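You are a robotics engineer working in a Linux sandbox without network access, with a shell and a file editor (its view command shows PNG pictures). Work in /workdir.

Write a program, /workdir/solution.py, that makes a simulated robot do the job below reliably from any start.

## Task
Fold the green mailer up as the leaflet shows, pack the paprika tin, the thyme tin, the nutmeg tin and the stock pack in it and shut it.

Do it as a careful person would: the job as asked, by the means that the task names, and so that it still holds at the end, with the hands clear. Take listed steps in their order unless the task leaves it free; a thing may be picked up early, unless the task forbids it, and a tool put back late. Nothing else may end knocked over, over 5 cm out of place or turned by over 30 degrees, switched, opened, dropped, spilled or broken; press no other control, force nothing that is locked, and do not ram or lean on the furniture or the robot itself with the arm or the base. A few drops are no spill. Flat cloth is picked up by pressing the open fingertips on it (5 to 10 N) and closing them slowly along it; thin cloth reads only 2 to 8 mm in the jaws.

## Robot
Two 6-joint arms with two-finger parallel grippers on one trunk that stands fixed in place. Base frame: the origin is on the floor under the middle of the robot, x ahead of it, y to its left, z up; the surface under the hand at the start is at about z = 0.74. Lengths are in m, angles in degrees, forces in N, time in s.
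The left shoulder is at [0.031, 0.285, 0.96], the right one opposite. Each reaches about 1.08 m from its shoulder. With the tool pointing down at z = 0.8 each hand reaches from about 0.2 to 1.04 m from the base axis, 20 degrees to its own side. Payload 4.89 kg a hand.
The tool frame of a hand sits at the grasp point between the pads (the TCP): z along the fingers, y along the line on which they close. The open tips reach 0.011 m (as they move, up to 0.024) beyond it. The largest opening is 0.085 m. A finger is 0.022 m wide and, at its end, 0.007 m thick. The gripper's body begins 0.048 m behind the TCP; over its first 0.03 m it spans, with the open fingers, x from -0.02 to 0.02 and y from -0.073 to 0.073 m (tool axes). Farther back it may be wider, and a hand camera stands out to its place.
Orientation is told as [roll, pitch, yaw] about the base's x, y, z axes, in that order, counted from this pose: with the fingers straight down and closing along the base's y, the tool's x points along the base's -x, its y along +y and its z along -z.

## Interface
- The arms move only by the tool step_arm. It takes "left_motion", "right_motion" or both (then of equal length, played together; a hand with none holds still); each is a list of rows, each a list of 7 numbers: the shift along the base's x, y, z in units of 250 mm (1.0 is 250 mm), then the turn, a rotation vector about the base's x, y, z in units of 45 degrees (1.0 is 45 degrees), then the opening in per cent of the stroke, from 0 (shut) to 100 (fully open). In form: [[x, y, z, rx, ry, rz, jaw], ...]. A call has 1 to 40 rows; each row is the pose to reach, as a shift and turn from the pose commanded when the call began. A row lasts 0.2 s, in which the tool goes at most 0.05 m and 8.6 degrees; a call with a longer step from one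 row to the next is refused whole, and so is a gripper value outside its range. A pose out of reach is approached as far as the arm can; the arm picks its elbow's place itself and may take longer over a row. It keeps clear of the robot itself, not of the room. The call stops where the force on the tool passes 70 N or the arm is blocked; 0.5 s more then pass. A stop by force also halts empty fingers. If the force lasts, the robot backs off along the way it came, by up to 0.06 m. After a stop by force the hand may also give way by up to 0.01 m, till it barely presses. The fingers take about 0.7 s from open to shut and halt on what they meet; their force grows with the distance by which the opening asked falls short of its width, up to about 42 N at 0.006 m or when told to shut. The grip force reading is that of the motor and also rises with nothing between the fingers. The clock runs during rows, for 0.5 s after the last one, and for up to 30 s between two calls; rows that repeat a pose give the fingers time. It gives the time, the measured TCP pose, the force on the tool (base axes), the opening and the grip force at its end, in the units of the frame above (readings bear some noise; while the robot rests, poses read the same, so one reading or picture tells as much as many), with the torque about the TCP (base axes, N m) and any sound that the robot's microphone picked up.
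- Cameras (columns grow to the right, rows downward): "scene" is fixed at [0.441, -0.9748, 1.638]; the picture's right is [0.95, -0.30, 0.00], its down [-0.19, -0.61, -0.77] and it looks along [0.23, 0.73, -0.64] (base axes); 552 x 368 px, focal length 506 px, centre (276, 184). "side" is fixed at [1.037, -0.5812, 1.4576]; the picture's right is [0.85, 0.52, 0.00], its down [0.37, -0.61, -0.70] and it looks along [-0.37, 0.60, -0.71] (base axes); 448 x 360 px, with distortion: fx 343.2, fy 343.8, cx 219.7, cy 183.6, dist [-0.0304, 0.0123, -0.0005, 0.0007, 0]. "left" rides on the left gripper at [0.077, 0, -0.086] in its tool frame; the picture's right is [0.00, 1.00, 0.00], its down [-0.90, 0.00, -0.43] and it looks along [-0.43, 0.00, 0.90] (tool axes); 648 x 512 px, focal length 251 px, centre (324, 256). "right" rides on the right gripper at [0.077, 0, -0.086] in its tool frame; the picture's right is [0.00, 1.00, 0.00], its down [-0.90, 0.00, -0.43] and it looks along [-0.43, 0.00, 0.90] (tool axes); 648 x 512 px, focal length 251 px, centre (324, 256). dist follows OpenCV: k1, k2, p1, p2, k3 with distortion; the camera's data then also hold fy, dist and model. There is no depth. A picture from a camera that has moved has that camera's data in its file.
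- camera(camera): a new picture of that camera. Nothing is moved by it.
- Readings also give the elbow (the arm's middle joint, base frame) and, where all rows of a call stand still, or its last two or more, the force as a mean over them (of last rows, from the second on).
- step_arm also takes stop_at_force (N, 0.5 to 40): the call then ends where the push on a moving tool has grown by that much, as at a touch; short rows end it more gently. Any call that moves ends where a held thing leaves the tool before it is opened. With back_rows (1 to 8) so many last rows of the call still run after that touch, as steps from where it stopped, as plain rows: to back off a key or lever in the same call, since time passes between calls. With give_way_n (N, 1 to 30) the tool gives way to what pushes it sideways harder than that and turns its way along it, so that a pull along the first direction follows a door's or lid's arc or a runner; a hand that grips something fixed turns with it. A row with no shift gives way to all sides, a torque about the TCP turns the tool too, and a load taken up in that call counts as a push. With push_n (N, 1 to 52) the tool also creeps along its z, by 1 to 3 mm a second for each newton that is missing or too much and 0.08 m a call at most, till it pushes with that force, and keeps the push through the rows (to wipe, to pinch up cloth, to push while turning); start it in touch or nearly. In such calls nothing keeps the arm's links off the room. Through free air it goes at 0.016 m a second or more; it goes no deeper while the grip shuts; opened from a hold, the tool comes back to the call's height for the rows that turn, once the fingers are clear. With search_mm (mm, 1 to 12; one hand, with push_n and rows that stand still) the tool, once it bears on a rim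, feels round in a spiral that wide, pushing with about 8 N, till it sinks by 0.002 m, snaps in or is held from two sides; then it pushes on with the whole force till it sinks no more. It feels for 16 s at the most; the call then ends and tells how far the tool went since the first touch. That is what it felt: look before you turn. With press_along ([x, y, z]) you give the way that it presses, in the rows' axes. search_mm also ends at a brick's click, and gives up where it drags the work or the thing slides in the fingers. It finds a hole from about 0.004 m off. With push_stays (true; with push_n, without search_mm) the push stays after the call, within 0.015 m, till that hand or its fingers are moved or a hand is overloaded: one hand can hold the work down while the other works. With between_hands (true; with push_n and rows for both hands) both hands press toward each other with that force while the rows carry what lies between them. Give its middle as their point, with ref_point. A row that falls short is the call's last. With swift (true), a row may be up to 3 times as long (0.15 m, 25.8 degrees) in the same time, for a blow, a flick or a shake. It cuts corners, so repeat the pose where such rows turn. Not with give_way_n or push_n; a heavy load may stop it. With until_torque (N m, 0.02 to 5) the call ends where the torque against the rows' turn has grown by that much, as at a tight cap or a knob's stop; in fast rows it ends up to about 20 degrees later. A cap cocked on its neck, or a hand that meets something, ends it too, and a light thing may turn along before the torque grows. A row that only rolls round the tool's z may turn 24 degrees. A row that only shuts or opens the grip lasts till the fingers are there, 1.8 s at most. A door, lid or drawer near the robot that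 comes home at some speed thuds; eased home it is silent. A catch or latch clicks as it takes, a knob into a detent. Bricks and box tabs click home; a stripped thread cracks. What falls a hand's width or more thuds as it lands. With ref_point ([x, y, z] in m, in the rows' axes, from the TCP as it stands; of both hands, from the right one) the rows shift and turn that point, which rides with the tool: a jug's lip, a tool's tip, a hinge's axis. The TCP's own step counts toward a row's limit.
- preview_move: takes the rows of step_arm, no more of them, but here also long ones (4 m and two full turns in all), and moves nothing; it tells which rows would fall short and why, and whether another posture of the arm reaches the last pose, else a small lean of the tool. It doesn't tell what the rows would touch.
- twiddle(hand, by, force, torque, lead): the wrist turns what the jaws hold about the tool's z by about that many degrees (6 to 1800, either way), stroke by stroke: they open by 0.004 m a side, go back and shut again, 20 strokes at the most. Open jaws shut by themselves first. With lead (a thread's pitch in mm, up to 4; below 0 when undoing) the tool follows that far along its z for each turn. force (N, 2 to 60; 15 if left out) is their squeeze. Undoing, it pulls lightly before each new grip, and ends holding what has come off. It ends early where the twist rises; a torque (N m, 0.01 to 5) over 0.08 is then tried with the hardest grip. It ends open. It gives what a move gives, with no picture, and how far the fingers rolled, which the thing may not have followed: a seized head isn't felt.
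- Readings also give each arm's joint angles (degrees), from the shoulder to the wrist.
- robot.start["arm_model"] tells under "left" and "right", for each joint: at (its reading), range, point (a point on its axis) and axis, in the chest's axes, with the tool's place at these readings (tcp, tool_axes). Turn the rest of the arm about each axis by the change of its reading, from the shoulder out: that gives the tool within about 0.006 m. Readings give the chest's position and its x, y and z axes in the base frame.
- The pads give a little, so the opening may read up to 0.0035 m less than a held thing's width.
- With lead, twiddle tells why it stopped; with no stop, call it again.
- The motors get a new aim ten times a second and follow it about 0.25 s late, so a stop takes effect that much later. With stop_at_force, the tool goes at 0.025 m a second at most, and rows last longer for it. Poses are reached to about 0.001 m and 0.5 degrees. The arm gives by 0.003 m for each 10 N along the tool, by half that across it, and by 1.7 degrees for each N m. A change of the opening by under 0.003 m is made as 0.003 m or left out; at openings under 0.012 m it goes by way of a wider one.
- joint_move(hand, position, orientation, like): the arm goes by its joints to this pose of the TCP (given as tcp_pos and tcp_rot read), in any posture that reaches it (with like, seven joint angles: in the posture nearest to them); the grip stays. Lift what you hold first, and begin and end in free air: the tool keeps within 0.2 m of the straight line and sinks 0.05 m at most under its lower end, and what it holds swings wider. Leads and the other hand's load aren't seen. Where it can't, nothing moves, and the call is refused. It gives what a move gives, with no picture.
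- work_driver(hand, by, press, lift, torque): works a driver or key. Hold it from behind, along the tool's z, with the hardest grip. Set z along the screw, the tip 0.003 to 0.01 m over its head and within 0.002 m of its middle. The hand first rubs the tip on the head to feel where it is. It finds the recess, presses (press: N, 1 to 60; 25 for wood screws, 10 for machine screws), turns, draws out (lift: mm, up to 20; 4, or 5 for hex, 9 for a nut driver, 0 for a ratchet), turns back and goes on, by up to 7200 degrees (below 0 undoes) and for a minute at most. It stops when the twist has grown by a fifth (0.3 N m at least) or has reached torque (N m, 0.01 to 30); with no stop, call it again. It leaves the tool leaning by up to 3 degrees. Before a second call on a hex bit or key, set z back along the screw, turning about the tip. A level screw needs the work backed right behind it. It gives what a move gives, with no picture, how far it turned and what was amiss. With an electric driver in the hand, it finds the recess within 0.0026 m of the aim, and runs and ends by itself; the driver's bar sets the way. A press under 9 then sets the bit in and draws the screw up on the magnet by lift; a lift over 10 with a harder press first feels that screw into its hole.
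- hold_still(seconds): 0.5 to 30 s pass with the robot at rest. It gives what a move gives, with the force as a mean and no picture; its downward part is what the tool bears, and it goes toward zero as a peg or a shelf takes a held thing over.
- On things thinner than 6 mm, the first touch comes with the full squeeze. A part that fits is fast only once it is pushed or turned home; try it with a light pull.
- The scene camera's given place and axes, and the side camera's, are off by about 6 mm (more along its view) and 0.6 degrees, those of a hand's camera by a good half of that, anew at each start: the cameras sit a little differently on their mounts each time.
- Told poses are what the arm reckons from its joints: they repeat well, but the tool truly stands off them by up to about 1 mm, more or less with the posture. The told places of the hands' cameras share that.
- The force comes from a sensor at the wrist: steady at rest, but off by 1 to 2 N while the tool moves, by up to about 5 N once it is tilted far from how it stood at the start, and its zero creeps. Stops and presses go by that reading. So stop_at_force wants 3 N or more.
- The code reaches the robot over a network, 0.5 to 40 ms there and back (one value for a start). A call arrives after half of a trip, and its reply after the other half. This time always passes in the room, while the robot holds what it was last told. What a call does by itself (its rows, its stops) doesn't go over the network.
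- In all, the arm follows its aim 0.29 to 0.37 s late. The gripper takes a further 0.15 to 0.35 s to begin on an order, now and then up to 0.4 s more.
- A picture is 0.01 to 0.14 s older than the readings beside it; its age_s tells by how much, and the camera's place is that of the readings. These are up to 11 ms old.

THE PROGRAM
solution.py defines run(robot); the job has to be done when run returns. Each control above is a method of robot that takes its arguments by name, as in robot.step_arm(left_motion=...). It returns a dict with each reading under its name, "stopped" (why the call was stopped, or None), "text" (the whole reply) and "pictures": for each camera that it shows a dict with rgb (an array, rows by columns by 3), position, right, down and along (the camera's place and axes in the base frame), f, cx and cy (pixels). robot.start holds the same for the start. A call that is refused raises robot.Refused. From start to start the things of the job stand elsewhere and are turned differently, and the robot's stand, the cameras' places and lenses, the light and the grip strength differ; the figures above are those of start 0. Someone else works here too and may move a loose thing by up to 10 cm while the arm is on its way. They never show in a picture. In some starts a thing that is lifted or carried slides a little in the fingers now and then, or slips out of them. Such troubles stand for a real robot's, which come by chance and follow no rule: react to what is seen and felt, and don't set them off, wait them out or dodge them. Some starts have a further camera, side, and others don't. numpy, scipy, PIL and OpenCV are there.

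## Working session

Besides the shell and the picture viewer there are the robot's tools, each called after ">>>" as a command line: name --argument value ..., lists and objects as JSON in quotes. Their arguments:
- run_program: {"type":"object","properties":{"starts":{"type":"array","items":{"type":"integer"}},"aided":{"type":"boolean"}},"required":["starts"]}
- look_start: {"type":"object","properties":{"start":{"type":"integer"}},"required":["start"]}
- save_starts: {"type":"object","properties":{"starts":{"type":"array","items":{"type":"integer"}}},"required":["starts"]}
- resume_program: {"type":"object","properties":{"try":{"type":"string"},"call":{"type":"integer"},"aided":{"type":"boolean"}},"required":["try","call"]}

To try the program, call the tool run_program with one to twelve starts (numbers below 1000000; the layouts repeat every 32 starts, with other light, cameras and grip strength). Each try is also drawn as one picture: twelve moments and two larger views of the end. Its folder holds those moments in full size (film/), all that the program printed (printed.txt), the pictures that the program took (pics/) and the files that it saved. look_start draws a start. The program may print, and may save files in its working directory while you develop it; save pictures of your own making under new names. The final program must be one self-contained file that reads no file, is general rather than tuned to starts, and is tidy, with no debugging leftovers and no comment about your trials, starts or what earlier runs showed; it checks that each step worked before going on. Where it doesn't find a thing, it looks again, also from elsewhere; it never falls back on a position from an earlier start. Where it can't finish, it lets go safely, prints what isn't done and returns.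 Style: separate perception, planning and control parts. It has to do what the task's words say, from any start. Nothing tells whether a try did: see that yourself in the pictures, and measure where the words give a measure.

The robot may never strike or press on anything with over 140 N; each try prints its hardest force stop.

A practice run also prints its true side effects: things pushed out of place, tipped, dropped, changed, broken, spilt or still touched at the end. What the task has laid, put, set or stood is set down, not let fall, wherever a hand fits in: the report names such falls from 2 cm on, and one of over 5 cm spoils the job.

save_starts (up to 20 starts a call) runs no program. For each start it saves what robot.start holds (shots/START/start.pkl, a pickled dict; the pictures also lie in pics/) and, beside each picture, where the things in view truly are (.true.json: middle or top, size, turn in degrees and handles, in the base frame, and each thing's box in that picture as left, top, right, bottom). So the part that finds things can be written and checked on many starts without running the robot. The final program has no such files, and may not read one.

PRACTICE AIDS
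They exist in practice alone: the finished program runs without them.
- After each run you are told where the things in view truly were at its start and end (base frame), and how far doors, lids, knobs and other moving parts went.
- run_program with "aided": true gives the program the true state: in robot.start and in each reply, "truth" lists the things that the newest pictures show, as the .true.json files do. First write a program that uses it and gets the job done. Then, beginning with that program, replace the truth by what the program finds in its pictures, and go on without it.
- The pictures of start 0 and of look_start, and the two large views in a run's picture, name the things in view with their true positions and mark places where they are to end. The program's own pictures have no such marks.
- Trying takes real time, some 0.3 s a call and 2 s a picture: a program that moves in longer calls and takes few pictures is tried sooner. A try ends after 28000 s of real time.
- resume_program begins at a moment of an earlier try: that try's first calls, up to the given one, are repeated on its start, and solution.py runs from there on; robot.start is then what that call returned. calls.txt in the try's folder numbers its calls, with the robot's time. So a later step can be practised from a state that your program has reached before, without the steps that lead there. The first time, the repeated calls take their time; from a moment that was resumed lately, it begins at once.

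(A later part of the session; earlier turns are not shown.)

```bash
cd /workdir && ./lg 200 | sed 's/r(10[0-9],-*[0-9],[12][0-9]) //'; tail -1 runs/036*/calls.txt
```

```text
/workdir/runs/036_start30
#1 ready t290 l(-191,-0,44) F(-2,-0,-3) w48 F(-0,-0,12) w9 | M(0,0) -0.0 BW=88 FW=88? LBE=90 LIW=2 LOW=50 LWT=53 RFE=90 RIW=100 ROW=90 RWT=81
#2 in 138 t292 l(-150,0,48) F(-3,-1,-4) w56 F(-1,1,11) w9 | M(0,0) -0.0 LFE=90
#3 in 106 t293 l(-121,0,52) F(-3,-1,-3) w66 F(-1,-2,13) w9 | M(0,0) -0.0 LOW=67 LWT=60
#4 in 74 t294 l(-94,0,51) F(-2,0,-3) w66 F(-0,-1,13) w9 | M(0,0) -0.0 LOW=85 LWT=66
#5 pinch 56 t296 l(-81,0,43) F(-1,0,-3) w63 F(1,-2,14) w9 | M(0,0) -0.0 LIW=5 LOW=90 LWT=83
#6 pinch 54 t298 l(-80,-0,35) F(0,-1,-1) w55 F(0,-3,17) w9 | M(0,0) -0.0 LIW=9 LWT=99
#7 pinch 62 t299 l(-84,0,29) F(0,-1,2) w44 F(-1,1,15) w9 | M(0,0) -0.0 LIW=28
#8 pinch 68 t301 l(-87,0,26) F(1,-0,1) w38 r(99,1,19) F(0,-0,17) w9 | M(0,0) 0.2 LIW=39
#9 pinch 76 t302 l(-91,-0,25) F(2,-1,-1) w29 r(99,1,19) F(-1,2,12) w9 | M(-1,0) 0.2 LIW=49
   (left the tool)
#11 pinch 83 t304 l(-94,-0,27) F(-0,-0,-1) w22 F(0,-3,16) w9 | M(-0,-1) 0.2 LIW=59
#12 pinch 89 t306 l(-96,-0,27) F(2,0,-2) w20 F(-0,-1,17) w9 | M(-1,-1) 0.2 LIW=67 LWT=94
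#13 shut t307 l(-97,-1,28) F(6,1,-0) w20 r(98,0,18) F(-3,-2,15) w9 | M(-2,-1) 0.2 
#14 open t310 l(-97,-1,30) F(1,-0,0) w35 r(99,-0,18) F(-1,-1,16) w9 | M(-1,-1) -0.0 LIW=64 LOW=88 LWT=86
#16 up t311 l(-100,-0,99) F(0,-0,-1) w35 F(-1,1,12) w9 | M(-0,-1) 0.3 LFE=89 LIW=39 LOW=52? LWT=58 RBE=90
   (left the tool)
#19 seat t315 l(-99,2,61) F(-1,-0,2) w0 F(1,-4,15) w9 | M(0,0) 0.0 LBE=87 LFE=87 LIW=52 LWT=74
#20 up t316 l(-99,-1,98) F(0,-0,-2) w0 F(-1,3,9) w9 | M(-0,-1) 0.3 LIW=39 LWT=58
#27 end t323 l(-200,-1,149) F(-1,0,-2) w85 r(200,0,150) F(-0,0,-1) w85 | M(-1,0) -0.0 LOW=41
wall 78.20673370361328
208 323.2 s camera
```

```bash
cd /workdir && ls && cat dev.py
```

```text
base.py
dev.py
e1.py
e2.py
e3.py
geo.py
lg
model.py
mont.py
ortho_all.py
pics
pv_fit.py
pv_q.pkl
runs
scan.py
shots
solution.py
start0
steps.py
truth_tab.py
import numpy as np, cv2, time, pickle, builtins
from scipy.spatial.transform import Rotation as Rot
np.set_printoptions(precision=1,suppress=True,linewidth=160)
_log=open('log.txt','w')
def print(*a): builtins.print(*a,file=_log,flush=True)
H=('left','right'); SIDE={'left':-1,'right':1}; HAND={-1:'left',1:'right'}
def V(*a): return np.array(a,float)
def rot(ax,deg): return Rot.from_rotvec(np.array(ax,float)/np.linalg.norm(ax)*np.radians(deg)).as_matrix()
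X,Y,Z=np.eye(3)
def rpy(r,p,y): return Rot.from_euler('xyz',[r,p,y],degrees=True).as_matrix()@np.diag([-1.,1,-1])
def cs(a): return V(np.cos(np.radians(a)),np.sin(np.radians(a)))
def tipz(w): return -33.2+np.sqrt(57.5**2-(w/2-5.7)**2)
DOWN=np.array([[0,-1,0],[-1,0,0],[0,0,-1.]])   # camera toward the mailer's front, jaws along x
def ori(spin=0,lx=0,ly=0): return rot(X,-ly)@rot(Y,lx)@rot(Z,spin)@DOWN
class Arms:
    """all in mm, base frame"""
    def __init__(s,robot):
        s.r=robot; s.T={}; s.p={}; s.R={}; s.n=0; s.loose=set(); s.t0=time.time(); s.note(robot.start)
        for h in H: s.sync(h)
        s.w={h:min(85,max(0,robot.start[h+'_width']*1000)) for h in H}
        s.w={h:0 if w<1.5 else 85 if w>83 else w for h,w in s.w.items()}
        s.frame()
    def note(s,r):
        if 'left_tcp_pos' in r: s.last=r
        for l in r.get('text','').split('\n'):
            if any(k in l.lower() for k in ('sound','click','thud','heard','crack')): print('   >>',l[:150],[k for k in r if 'sound' in k or 'hear' in k])
        if 'truth' in r:
            t=r['truth']; t=t['things'] if isinstance(t,dict) else t
            s.fresh=[x['name'].replace('green mailer ','') for x in t]
            for x in t: s.T[x['name'].replace('green mailer ','')]=x
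    def sync(s,h): s.p[h]=np.array(s.last[h+'_tcp_pos'])*1000; s.R[h]=rpy(*s.last[h+'_tcp_rot'])
    def truth_frame(s):
        m=s.T['green mailer']; c=V(*m['centre'][:2],0.74)*1000; a=m['yaw']
        num=0;den=0
        for n,t in s.T.items():
            k={'left outer wall':(-103.3,0),'right outer wall':(103.3,0),'front wall':(0,-59),'back wall':(0,59)}.get(n)
            if k and n in s.fresh:
                d=(rot(Z,a).T@(V(*t['pivot'])*1000-c))[:2]; num+=k[0]*d[1]-k[1]*d[0]; den+=k[0]**2+k[1]**2
        return c,a+np.clip(np.degrees(num/(den+1e4)),-.5,.5)
    def frame(s): s.c,s.a=s.truth_frame(); s.M=rot(Z,s.a)
    def P(s,pt,R,w=0,ref=None):
        """pose with the tip's middle (or ref = (x,y,z from the tip) in tool axes) at the mailer point pt"""
        o=V(0,0,tipz(w))+(0 if ref is None else V(*ref))
        return (s.c+s.M@(V(*pt)-R@o),s.M@R,w)
    def path(s,paths,v=40,wv=8,**kw):
        N=len(next(iter(paths.values()))); cur={h:(s.p[h],s.R[h],s.w[h]) for h in paths}; P={h:[] for h in paths}
        for i in range(N):
            n=1; seg={}
            for h in paths:
                p,R,j=paths[h][i]; p0,R0,j0=cur[h]
                p=p0 if p is None else np.array(p,float); R=R0 if R is None else R; j=j0 if j is None else j
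                rv=Rot.from_matrix(R@R0.T).as_rotvec()
                n=int(max(n,np.ceil(np.linalg.norm(p-p0)/v),np.ceil(np.degrees(np.linalg.norm(rv))/wv))); seg[h]=(p0,R0,p-p0,rv,j); cur[h]=(p,R,j)
            for h in paths:
                p0,R0,d,rv,j=seg[h]
                P[h]+=[(p0+d*k/n,Rot.from_rotvec(rv*k/n).as_matrix()@R0,j) for k in range(1,n+1)]
        n=len(next(iter(P.values()))); a=0; again=0
        while a<n:
            args={h+'_motion':[[float(x) for x in(*((p-s.p[h])/250),*(Rot.from_matrix(R@s.R[h].T).as_rotvec(degrees=True)/45),j/.85)] for p,R,j in P[h][a:a+40]] for h in P}
            r=s.r.step_arm(**args,**kw); s.n+=1; s.note(r)
            for h in P: s.p[h],s.R[h],s.w[h]=P[h][a:a+40][-1]
            if r['stopped']:
                for h in P: s.sync(h)
                if 'held thing left' in r['stopped'] and again<3:
                    print('   (left the tool)'); k=int(r['stopped'].split('row ')[1].split()[0])
                    return s.path({h:P[h][min(a+k-1,n-1):] for h in P},v=v,wv=wv,**kw)
                if 'changed by' not in r['stopped']: print('   stopped:',r['stopped'][:150])
                break
            for h in P:
                e=np.linalg.norm(s.p[h]-V(*r[h+'_tcp_pos'])*1000)
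                if 'push_n' in kw or 'give_way_n' in kw: s.sync(h)
                elif h in s.loose: s.sync(h); s.loose.discard(h)
                elif e>9: print('   off by',h,round(e),r['text'][:200].replace('\n',' ')); s.sync(h)
            a+=40
        return r
    def go(s,h,*poses,**kw): return s.path({h:list(poses)},**kw)
    def shift(s,h,d,w=None,**kw): return s.go(h,(s.p[h]+s.M@V(*d),None,w),**kw)
    def jaw(s,h,w,n=3): return s.go(h,*[(None,None,w)]*n)
    def wait(s,t): r=s.r.hold_still(seconds=t); s.n+=1; s.note(r)
    def press(s,h,f): return s.go(h,(None,None,None),push_n=f,push_stays=True,press_along=[0,0,-1])
    def unpress(s,h,up=25): s.loose.add(h); return s.go(h,(s.p[h]-s.R[h][:,2]*up,None,None))
    def cam(s,c):
        r=s.r.camera(camera=c); s.n+=1; s.note(r); return r['pictures'][c]
    def tip(s,h):
        r=s.last; return s.M.T@(V(*r[h+'_tcp_pos'])*1000+rpy(*r[h+'_tcp_rot'])@V(0,0,tipz(r[h+'_width']*1000))-s.c)
    def F(s,h): return s.M.T@s.last[h+'_force']
    def ang(s,k): return {''.join(w[0] for w in n.split()).upper():t.get('now') for n,t in s.T.items()}.get(k)
    def show(s,tag='',cam=None,only=None):
        r=s.last
        for c in (cam or '').split(): s.cam(c)
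        ab=lambda n:''.join(w[0] for w in n.split()).upper(); f=lambda v:','.join('%.0f'%x for x in v)
        c,a=s.truth_frame(); m=s.T['green mailer']
        snd=[]
        print('#%d'%s.n,tag,'t%.0f'%r['time'],' '.join('%s(%s) F(%s) w%.0f'%(h[0],f(s.tip(h)),f(s.F(h)),r[h+'_width']*1000) for h in H),
          '| M(%s) %.1f%s'%(f((s.M.T@(c-s.c))[:2]),a-s.a,' tilt%s'%m['tilt'] if m['tilt'] else ''),
          ' '.join('%s=%.0f%s'%(ab(n),t['now'],'' if n in s.fresh else '?') for n,t in sorted(s.T.items()) if 'now' in t and s.changed(n,t['now'])))
    def changed(s,n,v):
        if not hasattr(s,'seen'): s.seen={}
        if abs(v-s.seen.get(n,0))<1.5: return False
        s.seen[n]=v; return True
```

```bash
cd /workdir && cat steps.py && cat e3.py && cat e2.py && cat model.py && cat scan.py
```

```text
def hold(A,h,pt,R,w,f,high=80,low=13):
    A.go(h,A.P((*pt,high),R,w),A.P((*pt,low+3),R,w),A.P((*pt,low),R,w)); A.go(h,A.P((*pt,-4),R,w),v=2,stop_at_force=3); A.press(h,f)
def back(A):
    A.frame(); h='right'; tipc=(0,0,-5.5)
    R=ori(0,0,0); RW=ori(-90,70,0)
    A.path({'left':[A.P((-60,-104,60),R,0),A.P((-40,-104,10),R,0)],h:[A.P((170,150,90),ori(-45,35),0),A.P((115,252,40),RW,0,tipc)]})
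    A.go('left',A.P((-40,-104,-4),R,0),v=3); A.show('seesaw')
    A.go(h,A.P((105,252,26),RW,0,tipc),A.P((66,252,26),RW,0,tipc),v=20); A.show('under')
    A.go('left',A.P((-40,-104,6),R,0),A.P((-40,-104,8),R,0),v=2); A.show('let go')
    R=ori(0,0,-25); A.go('left',A.P((-40,-95,40),R,85),A.P((-25,-10,45),R,85),A.P((-25,-10,25),R,85)); A.go('left',A.P((-25,-10,9),R,85),v=5); A.press('left',25); A.show('held')
    def out(a,r,x,spin,lx,ly):
        c,s=cs(a); return A.P((x,59+r*c+13*s,1.5+r*s-13*c),ori(spin,lx,ly),0,tipc)
    def lid(a): return out(a,194,66,np.interp(a,[15,90],[-90,0]),np.interp(a,[15,90],[70,50]),np.interp(a,[15,100],[0,5]))
    for aa in ((15,20,30),(40,50,60),(70,80,90,100,110)):
        A.go(h,*[lid(a) for a in aa],v=30); A.show('arc %d'%aa[-1])
    A.go(h,*[lid(a) for a in (90,70,55,45)]); A.show('released','side')
    A.unpress('left'); A.shift('left',(0,0,50)); A.frame()
    hold(A,'left',(-150,-25),ori(-90,-35,0),45,35,100); A.show('held')
    A.go(h,*[lid(a) for a in (55,70,85,100,112,122)]); A.show('lid')
    A.go(h,out(122,190,55,0,40,10),out(121,100,30,0,35,10),out(118,47,-20,0,30,15),v=30); A.show('down')
    A.go(h,*[out(a,47,-20,0,30,10) for a in (130,140,148)],v=8); A.show('push')
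    A.wait(6); A.show('dwell')
    A.go(h,*[out(a,47,-20,0,35,l) for a,l in ((130,10),(115,15),(100,22),(80,30))]); A.show('released','side')
    A.go(h,A.P((120,110,90),ori(0,40,15),0),A.P((230,80,120),ori(20,30,0),0),A.P((220,-100,110),ori(60,20,-10),0)); A.unpress('left'); A.shift('left',(0,0,70))
def front(A):
    A.frame()
    hold(A,'left',(-35,10),ori(0,-0,0),85,35,100); A.show('held')
    def out(a,r=50,x=55):
        c,s=cs(a); t=np.interp(a,[0,60,145],[45,45,25]); R=ori(90,20,-t)
        return A.P((x,-59-r*c-7*s,1.5+r*s-7*c),R,0,(0,0,-5.5))
    R=ori(90,20,-45)
    A.go('right',A.P((80,-160,60),R,0),A.P((55,-160,-25),R,0),A.P((55,-125,-25),R,0))
    A.go('right',A.P((55,-104,-20),R,0),A.P((55,-104,-5),R,0),v=8); A.show('up')
    A.go('right',*[out(b) for b in range(20,121,10)],v=12); A.show('push')
    A.go('right',*[out(b) for b in (130,140,146,149)],v=12); A.show('push')
    A.wait(6); A.show('dwell')
    A.go('right',*[out(b) for b in range(135,60,-15)]); A.show('released','side')
def side_hold(A,s,f=35):
    h=HAND[-s]; A.frame(); hold(A,h,(-s*75,-8),ori(0,0,0),85,f,90,low=11)
def ear(A,s,e,top=153,z=20,dwell=5):
    h=HAND[s]
    def at(a,r=40,z=z):
        c,sn=cs(a); d=V(c,sn); n=V(sn,-c); q=V(100,-61)+r*d+(1.5+7*abs(n[0])+11*abs(n[1]))*n
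        R=ori(0,s*np.interp(a,[70,120],[50,15]),np.interp(a,[25,60],[0,-22])) if e>0 else ori(0,s*np.interp(a,[30,120],[35,15]),0)
        return A.P((s*q[0],-e*q[1],z),R,0,(0,0,-4))
    R=ori(0,s*(50 if e>0 else 35),0)
    A.go(h,A.P((s*190,e*20,50),R,0),A.P((s*190,e*95,35),R,0),A.P((s*150,e*95,z),R,0))
    A.go(h,*[at(a) for a in range(-20,101,20)],v=25); A.show('ear 100')
    A.go(h,*[at(a) for a in np.linspace(100,top,5)[1:]],v=15); A.show('ear top')
    A.wait(dwell); A.show('dwell')
    A.go(h,*[at(a) for a in (135,115,95,75,60)]); A.show('ear back')
    A.shift(h,(s*30,0,10)); A.show('free',h)
TIPC=(0,0,-5.5)
def side(A,s):
    h=HAND[s]; A.frame(); R=ori(0,s*10,-35)
    def low(a,r=76):
        c,sn=cs(a); k=np.interp(a,[0,45,80],[14,16,11]); return A.P((s*(103.3+r*c+k*sn),-58,1.5+r*sn-k*c),R,0,TIPC)
    A.go(h,A.P((s*180,-100,60),R,0),A.P((s*180,-95,-22),R,0,TIPC),A.P((s*180,-58,-22),R,0,TIPC)); A.show('under')
    A.go(h,low(0),low(10),low(20),v=8); A.show('20',h)
    A.go(h,low(35),low(50),v=14); A.show('50',h)
    A.go(h,low(65),low(80),v=14); A.show('80',h); A.wait(1)
    A.go(h,low(60),low(40),low(25),v=25); A.show('down')
    def B(p,lean): return A.P((s*p[0],0,p[1]),ori(0,s*lean,0),0,TIPC)
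    def up(a,r): c,sn=cs(a); return V(103.3+r*c+8*sn,1.5+r*sn-8*c)
    def over(a,r=21): c,sn=cs(a); return V(103.3-r*sn+8*c,59.6+r*c+8*sn)
    A.go(h,A.P((s*240,-70,35),ori(0,s*20,-15),0),B((245,45),62),B((195,45),62)); A.show('behind',h)
    A.go(h,*[B(up(a,r),62) for a,r in ((42,76),(55,77),(68,78),(80,79),(90,79))],v=16); A.show('upright',h)
    A.go(h,*[B(over(a),l) for a,l in ((20,57),(40,50))],v=6); A.show('over',h)
    A.go(h,*[B(over(a),l) for a,l in ((60,42),(80,35))],v=6); A.show('over',h)
    A.go(h,*[B(over(a,23),l) for a,l in ((95,30),(105,28))],v=6); A.show('over',h)
    A.wait(2)
    A.go(h,B((88,80),35),B((115,84),48),B((150,72),58),B((195,45),65),v=25); A.show('released',h)
def roll(A,s,y=0):
    h=HAND[s]
    def VP(o,i,w=None):
        d=V(*i)-V(*o); g=np.linalg.norm(d); w=g if w is None else w
        return A.P((s*(o[0]+i[0])/2,y,(o[1]+i[1])/2),ori(0,s*np.degrees(np.arctan2(d[1],-d[0])),0),w)
    A.go(h,*[VP((200,22),(181,66))]*4); A.show('ready')
    for o,i in (((160,22),(138,74)),((135,23),(106,82)),((113,24),(74,78))):
        A.go(h,VP(o,i),v=10); A.show('in %d'%i[0])
    for o,i in (((105.5,24),(56,62)),((105,24),(54.8,44.7)),((105,24),(62,31.3)),((105,24),(68,26)),((105,25),(76,26)),((105,26),(83,27)),((105,27),(89,27.5))):
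        A.go(h,VP(o,i),VP(o,i),v=10); A.show('pinch %d'%i[0])
    A.go(h,*[VP((105,27.5),(95,27.5),0)]*3); A.show('shut')
    A.jaw(h,35); A.show('open'); A.shift(h,(0,0,70)); A.show('up',h)
def seat(A,s):
    h=HAND[s]; R=ori(0,s*10,0)
    A.go(h,A.P((s*100,0,80),ori(0,0,0),35),A.P((s*99,0,80),R,0),A.P((s*99,0,78),R,0),A.P((s*99,0,68),R,0))
    A.go(h,A.P((s*99,0,50),R,0),v=3,stop_at_force=18); A.show('seat')
    A.go(h,A.P((s*99,0,100),R,0)); A.show('up')
def run(robot):
    A=Arms(robot); h='right'
    roll(A,-1); seat(A,-1)
    A.go('left',A.P((-200,0,150),ori(0,-20,0),85)); A.loose.add(h); A.jaw(h,40); A.unpress('right',70); A.go('right',A.P((200,0,150),ori(0,20,0),85)); A.show('end','left right side')
    print('wall',time.time()-A.t0)
def drag(A,goal,yaw,f=10,w=30):
    A.frame(); R=ori(0); at={'left':(-135,0),'right':(135,0)}
    A.path({h:[A.P((*at[h],50),R,w),A.P((*at[h],8),R,w)] for h in H})
    A.path({h:[A.P((*at[h],3),R,w),A.P((*at[h],1),R,w)] for h in H},v=3)
    A.path({h:[(None,None,None)]*3 for h in H},push_n=f); A.show('pressed')
    d=(yaw-A.a+180)%360-180; P={h:[] for h in H}; g=V(*goal,740)
    for k in np.linspace(0,1,6)[1:]:
        for h in H: P[h].append((A.c+(g-A.c)*k+rot(Z,d*k+1e-9)@(A.p[h]-A.c),rot(Z,d*k+1e-9)@A.R[h],None))
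    A.path(P,v=20,wv=6,push_n=f); A.show('moved')
    A.path({h:[(A.p[h]+V(0,0,10),None,None),(A.p[h]+V(0,0,50),None,None)] for h in H})
    A.frame(); print('dragged',A.c,A.a,'goal',goal,yaw)
def hold(A,h,pt,R,w,f):
    A.go(h,A.P((*pt,80),R,w),A.P((*pt,14),R,w),A.P((*pt,10),R,w)); A.go(h,A.P((*pt,-4),R,w),v=1.5,stop_at_force=3); A.press(h,f)
def front(A):
    A.go('right',A.P((150,-100,100),ori(45),0))
    hold(A,'left',(-35,5),ori(0,0,25),85,35); A.show('held')
    def out(a,r=50,x=50):
        c,s=cs(a); t=np.interp(a,[0,60,145],[45,45,20]); R=ori(90,15,-t)
        return A.P((x,-59-r*c-7*s,1.5+r*s-7*c),R,0,(0,0,-5.5))
    R=ori(90,15,-45)
    A.go('right',A.P((60,-160,60),R,0),A.P((50,-160,-25),R,0),A.P((50,-125,-25),R,0))
    A.go('right',A.P((50,-100,-20),R,0),A.P((50,-100,-5),R,0),v=8); A.show('up')
    A.go('right',*[out(b) for b in range(20,121,10)],v=12); A.show('push')
    A.go('right',*[out(b) for b in (130,140,146,150)],v=12); A.show('push')
    A.wait(6); A.show('dwell')
    A.go('right',*[out(b) for b in range(135,60,-15)]); A.show('released')
    A.shift('right',(0,-20,60),w=85)
def back(A):
    A.frame(); R=ori(90,0,5); ref=(0,-42.5,0)
    print((A.M.T@A.P((0,0,0),R,85)[1])[:,1])
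    A.shift('left',(0,0,20)); hold(A,'left',(-45,10),ori(0,0,-15),85,25); A.show('held')
    A.go('right',A.P((150,-60,150),ori(90),85),A.P((150,200,100),ori(90),85))
def run(robot):
    A=Arms(robot); edge=555
    drag(A,(edge+79,0),-60); drag(A,(edge+79,0),-90); drag(A,(edge+79,0),-90)
    front(A); back(A); A.show('end','right side scene')
    print('wall',time.time()-A.t0)
"""Offline geometry (mm): gripper, arm, mailer."""
import numpy as np, cv2, pickle
from scipy.spatial.transform import Rotation as Rot
from scipy.spatial import ConvexHull
from scipy.optimize import least_squares
def V(*a): return np.array(a,float)
def rot(ax,deg): return Rot.from_rotvec(np.array(ax,float)/np.linalg.norm(ax)*np.radians(deg)).as_matrix()
def prism(yz,hx): return np.array([[s*hx,y,z] for y,z in yz for s in(-1,1)],float)
def link(a,b,r,hx):
    t=np.radians(np.arange(0,360,45)); c=np.stack([np.cos(t),np.sin(t)],1)*r
    return prism(np.vstack([c+a,c+b]),hx)
def cyl(a,b,r,n=12):
    a=V(*a);b=V(*b);d=(b-a)/np.linalg.norm(b-a);u=np.cross(d,[.3,.5,.81]);u/=np.linalg.norm(u);v=np.cross(d,u);t=np.arange(n)*2*np.pi/n
    c=r*(np.outer(np.cos(t),u)+np.outer(np.sin(t),v)); return np.vstack([c+a,c+b])
def box(c,h,R=np.eye(3)): return np.array([[x,y,z] for x in(-1,1) for y in(-1,1) for z in(-1,1)])*h@R.T+c
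def tipz(w): return -77.5+np.sqrt(57.5**2-(w/2-5.7)**2)+44.3
def gripper(w):
    """convex parts in the tool frame, opening w mm"""
    P={}; t=tipz(w); g=w/2
    sp=V(13.2,-77.5); fp=V(g+7.5,t-44.3); q=np.radians(40.06)-np.arctan2(*(fp-sp))
    cp=fp+V(18,-6.5); dp=V(30.6,-83.5); de=dp+V(31.5*np.cos(q)+4.1*np.sin(q),31.5*np.sin(q)-4.1*np.cos(q))
    for s,n in((1,'+'),(-1,'-')):
        m=V(1,s,1)
        P['pad'+n]=prism([(g,t),(g+2,t),(g+5.5,t-1.6),(g+7.3,t-5),(g+7.3,t-37.5),(g,t-37.5)],11)*m
        P['back'+n]=prism([(g+5,t-5),(g+10,t-7),(g+13.5,t-12),(g+13.5,t-44),(g+2,t-44)],9)*m
        P['foll'+n]=link(fp,cp,6,9)*m
        P['spring'+n]=link(sp,fp,6,19.5)*m
        P['coup'+n]=link(cp,de,6,13.5)*m
        P['drv'+n]=link(dp,de,6,9)*m
    P['palm']=np.vstack([prism([(-12,-65),(12,-65),(-38,-80),(38,-80),(-42,-95),(42,-95)],15),cyl((0,0,-100),(0,0,-101),37.5)])
    P['body']=cyl((0,0,-100),(0,0,-145),38)
    P['flange']=cyl((0,0,-145),(0,0,-290),42)
    Rc=rot([0,1,0],-25.5)
    P['cam']=box(V(77,0,-86)+Rc@V(0,0,-13),V(14,21,13),Rc)
    P['stalk']=cyl((30,0,-125),(80,0,-100),7)
    P['box']=box(V(-50,0,-108),V(11,18,18))
    return P
OUT={ # name: parent, hinge point, axis, outline
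'base':(None,None,None,[(-103.3,-59),(103.3,-59),(103.3,59),(-103.3,59)]),
'FW':('base',(0,-59),(-1,0),[(-100,-59),(-100,-117),(100,-117),(100,-59)]),
'BW':('base',(0,59),(1,0),[(-100,59),(-100,117),(100,117),(100,59)]),
'L':('BW',(0,117),(1,0),[(-92,117),(-92,231.5),(92,231.5),(92,117)]),
'TF':('L',(0,231.5),(1,0),[(-88,231.5),(-88,266),(-83,278),(-70,284),(70,284),(83,278),(88,266),(88,231.5)])}
for s,n in((1,'R'),(-1,'L')):
    f=lambda pts,sy=1:[(s*x,sy*y) for x,y in pts]
    ear=[(100,63),(151,63),(155,67),(155,100),(132,113),(100,115)]
    OUT[n+'FE']=('FW',(s*100,0),(0,-s),f(ear,-1)); OUT[n+'BE']=('BW',(s*100,0),(0,-s),f(ear))
    OUT[n+'OW']=('base',(s*103.3,0),(0,-s),f([(103.3,-60),(161.4,-60),(161.4,60),(103.3,60)]))
    OUT[n+'WT']=(n+'OW',(s*161.4,0),(0,-s),f([(161.4,-56),(168.1,-56),(168.1,56),(161.4,56)]))
    OUT[n+'IW']=(n+'WT',(s*168.1,0),(0,-s),f([(168.1,-56),(225.3,-53.5),(225.3,53.5),(168.1,56)]))
    OUT[n+'LW']=('L',(s*92,0),(0,-s),f([(92,120),(104,123),(114,130),(126,144),(141,168),(141,208),(92,225)]))
def poses(ang):
    T={}
    for n,(par,hp,ax,o) in OUT.items():
        if par is None: T[n]=(np.eye(3),np.zeros(3)); continue
        R=rot([*ax,0],ang.get(n,0)+1e-9); h=V(*hp,1.5); Rp,tp=T[par]; T[n]=(Rp@R,Rp@(h-R@h)+tp)
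    return T
def mailer(ang):
    T=poses(ang); return {n:np.array([[x,y,z] for x,y in OUT[n][3] for z in(0,3)])@T[n][0].T+T[n][1] for n in OUT}
def gjk(A,B):
    """distance of two convex point sets (0 if they meet)"""
    v=A.mean(0)-B.mean(0); S=[]
    from scipy.optimize import nnls
    for it in range(40):
        w=A[np.argmin(A@v)]-B[np.argmax(B@v)]
        if S and v@v-v@w<1e-2*max(1,np.linalg.norm(v)): break
        S.append(w); M=np.array(S).T
        lam,_=nnls(np.vstack([M,np.full(len(S),1e4)]),V(0,0,0,1e4)); lam/=lam.sum(); v=M@lam; S=[s for s,l in zip(S,lam) if l>1e-9]
        if v@v<1e-3: return 0.
    return float(np.linalg.norm(v))
def depth(A,B):
    D=(A[:,None]-B[None]).reshape(-1,3); return float(-ConvexHull(D).equations[:,3].max())
def near(PA,PB,lim):
    out=[]
    for a,A in PA.items():
        for b,B in PB.items():
            if (A.min(0)-B.max(0)>lim).any() or (B.min(0)-A.max(0)>lim).any(): continue
            d=gjk(A,B)
            if d==0: d=-depth(A,B)
            if d<lim: out.append((round(d,1),a,b))
    return sorted(out)
AM=pickle.load(open('/workdir/shots/0/start.pkl','rb'))['arm_model']
def fk(h,q):
    m=AM[h]; R=np.eye(3); t=np.zeros(3); pts=[]
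    for i in range(7):
        p=V(*m['point'][i])*1000+V(0,0,960); pts.append(R@p+t)
        if i==2: continue
        Ri=rot(m['axis'][i],q[i]-m['at'][i]+1e-9); t=R@(p-Ri@p)+t; R=R@Ri
    return R@(V(*m['tcp'])*1000+V(0,0,960))+t, R@np.array(m['tool_axes']).T, pts
def ik(h,p,R,q0=None):
    q0=np.array(AM[h]['at'] if q0 is None else q0,float)
    def f(q):
        a,b,_=fk(h,q); return np.r_[a-p,Rot.from_matrix(b@R.T).as_rotvec()*300,q[2]]
    r=least_squares(f,q0,max_nfev=60); return r.x,np.abs(r.fun).max()
def arm(h,q):
    _,_,p=fk(h,q); u=lambda v:v/np.linalg.norm(v)
    a=u(p[5]-p[4]); b=u(p[6]-p[5])
    return {'fore':cyl(p[3],p[4],45),'w1':cyl(p[4]-a*45,p[5],42),'w2':cyl(p[5]-b*55,p[6],42)}
def place(P,p,R): return {k:v@R.T+p for k,v in P.items()}
def draw(im,P,proj,col):
    for v in P.values():
        q=proj(v); cv2.polylines(im,[cv2.convexHull(np.round(q*16).astype('i4'))],True,col,1,cv2.LINE_AA,4)
from model import *
X,Y,Z=np.eye(3)
DOWN=np.array([[0,-1,0],[-1,0,0],[0,0,-1.]])
def ori(spin=0,lx=0,ly=0): return rot(X,-ly+1e-9)@rot(Y,lx+1e-9)@rot(Z,spin+1e-9)@DOWN
M=rot(Z,-90)
def Q(edge,ey,pt,sp,lx,ly):
    c=V(edge-ey,0,740); R=ori(sp,lx,ly); p=c+M@(V(*pt)-R@V(0,0,23.7)); R=M@R
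    p0,R0,_=fk('right',AM['right']['at']); q=None
    for k in (.33,.66,1): q,e=ik('right',p0+(p-p0)*k,Rot.from_rotvec(Rot.from_matrix(R@R0.T).as_rotvec()*k).as_matrix()@R0,q)
    return q,e
if __name__=='__main__':
  for pt in ((183,-75,-20),(55,-125,-20),(-40,-125,-20)):
    print(pt)
    for lx in (-30,-15,0,15,30,45,60):
        print(lx,' '.join('%d:[%d,%d,%d]'%(ly,*Q(445,-38,pt,0,lx,ly)[0][[0,1,3]]) for ly in (-15,-25,-35,-45)))
```

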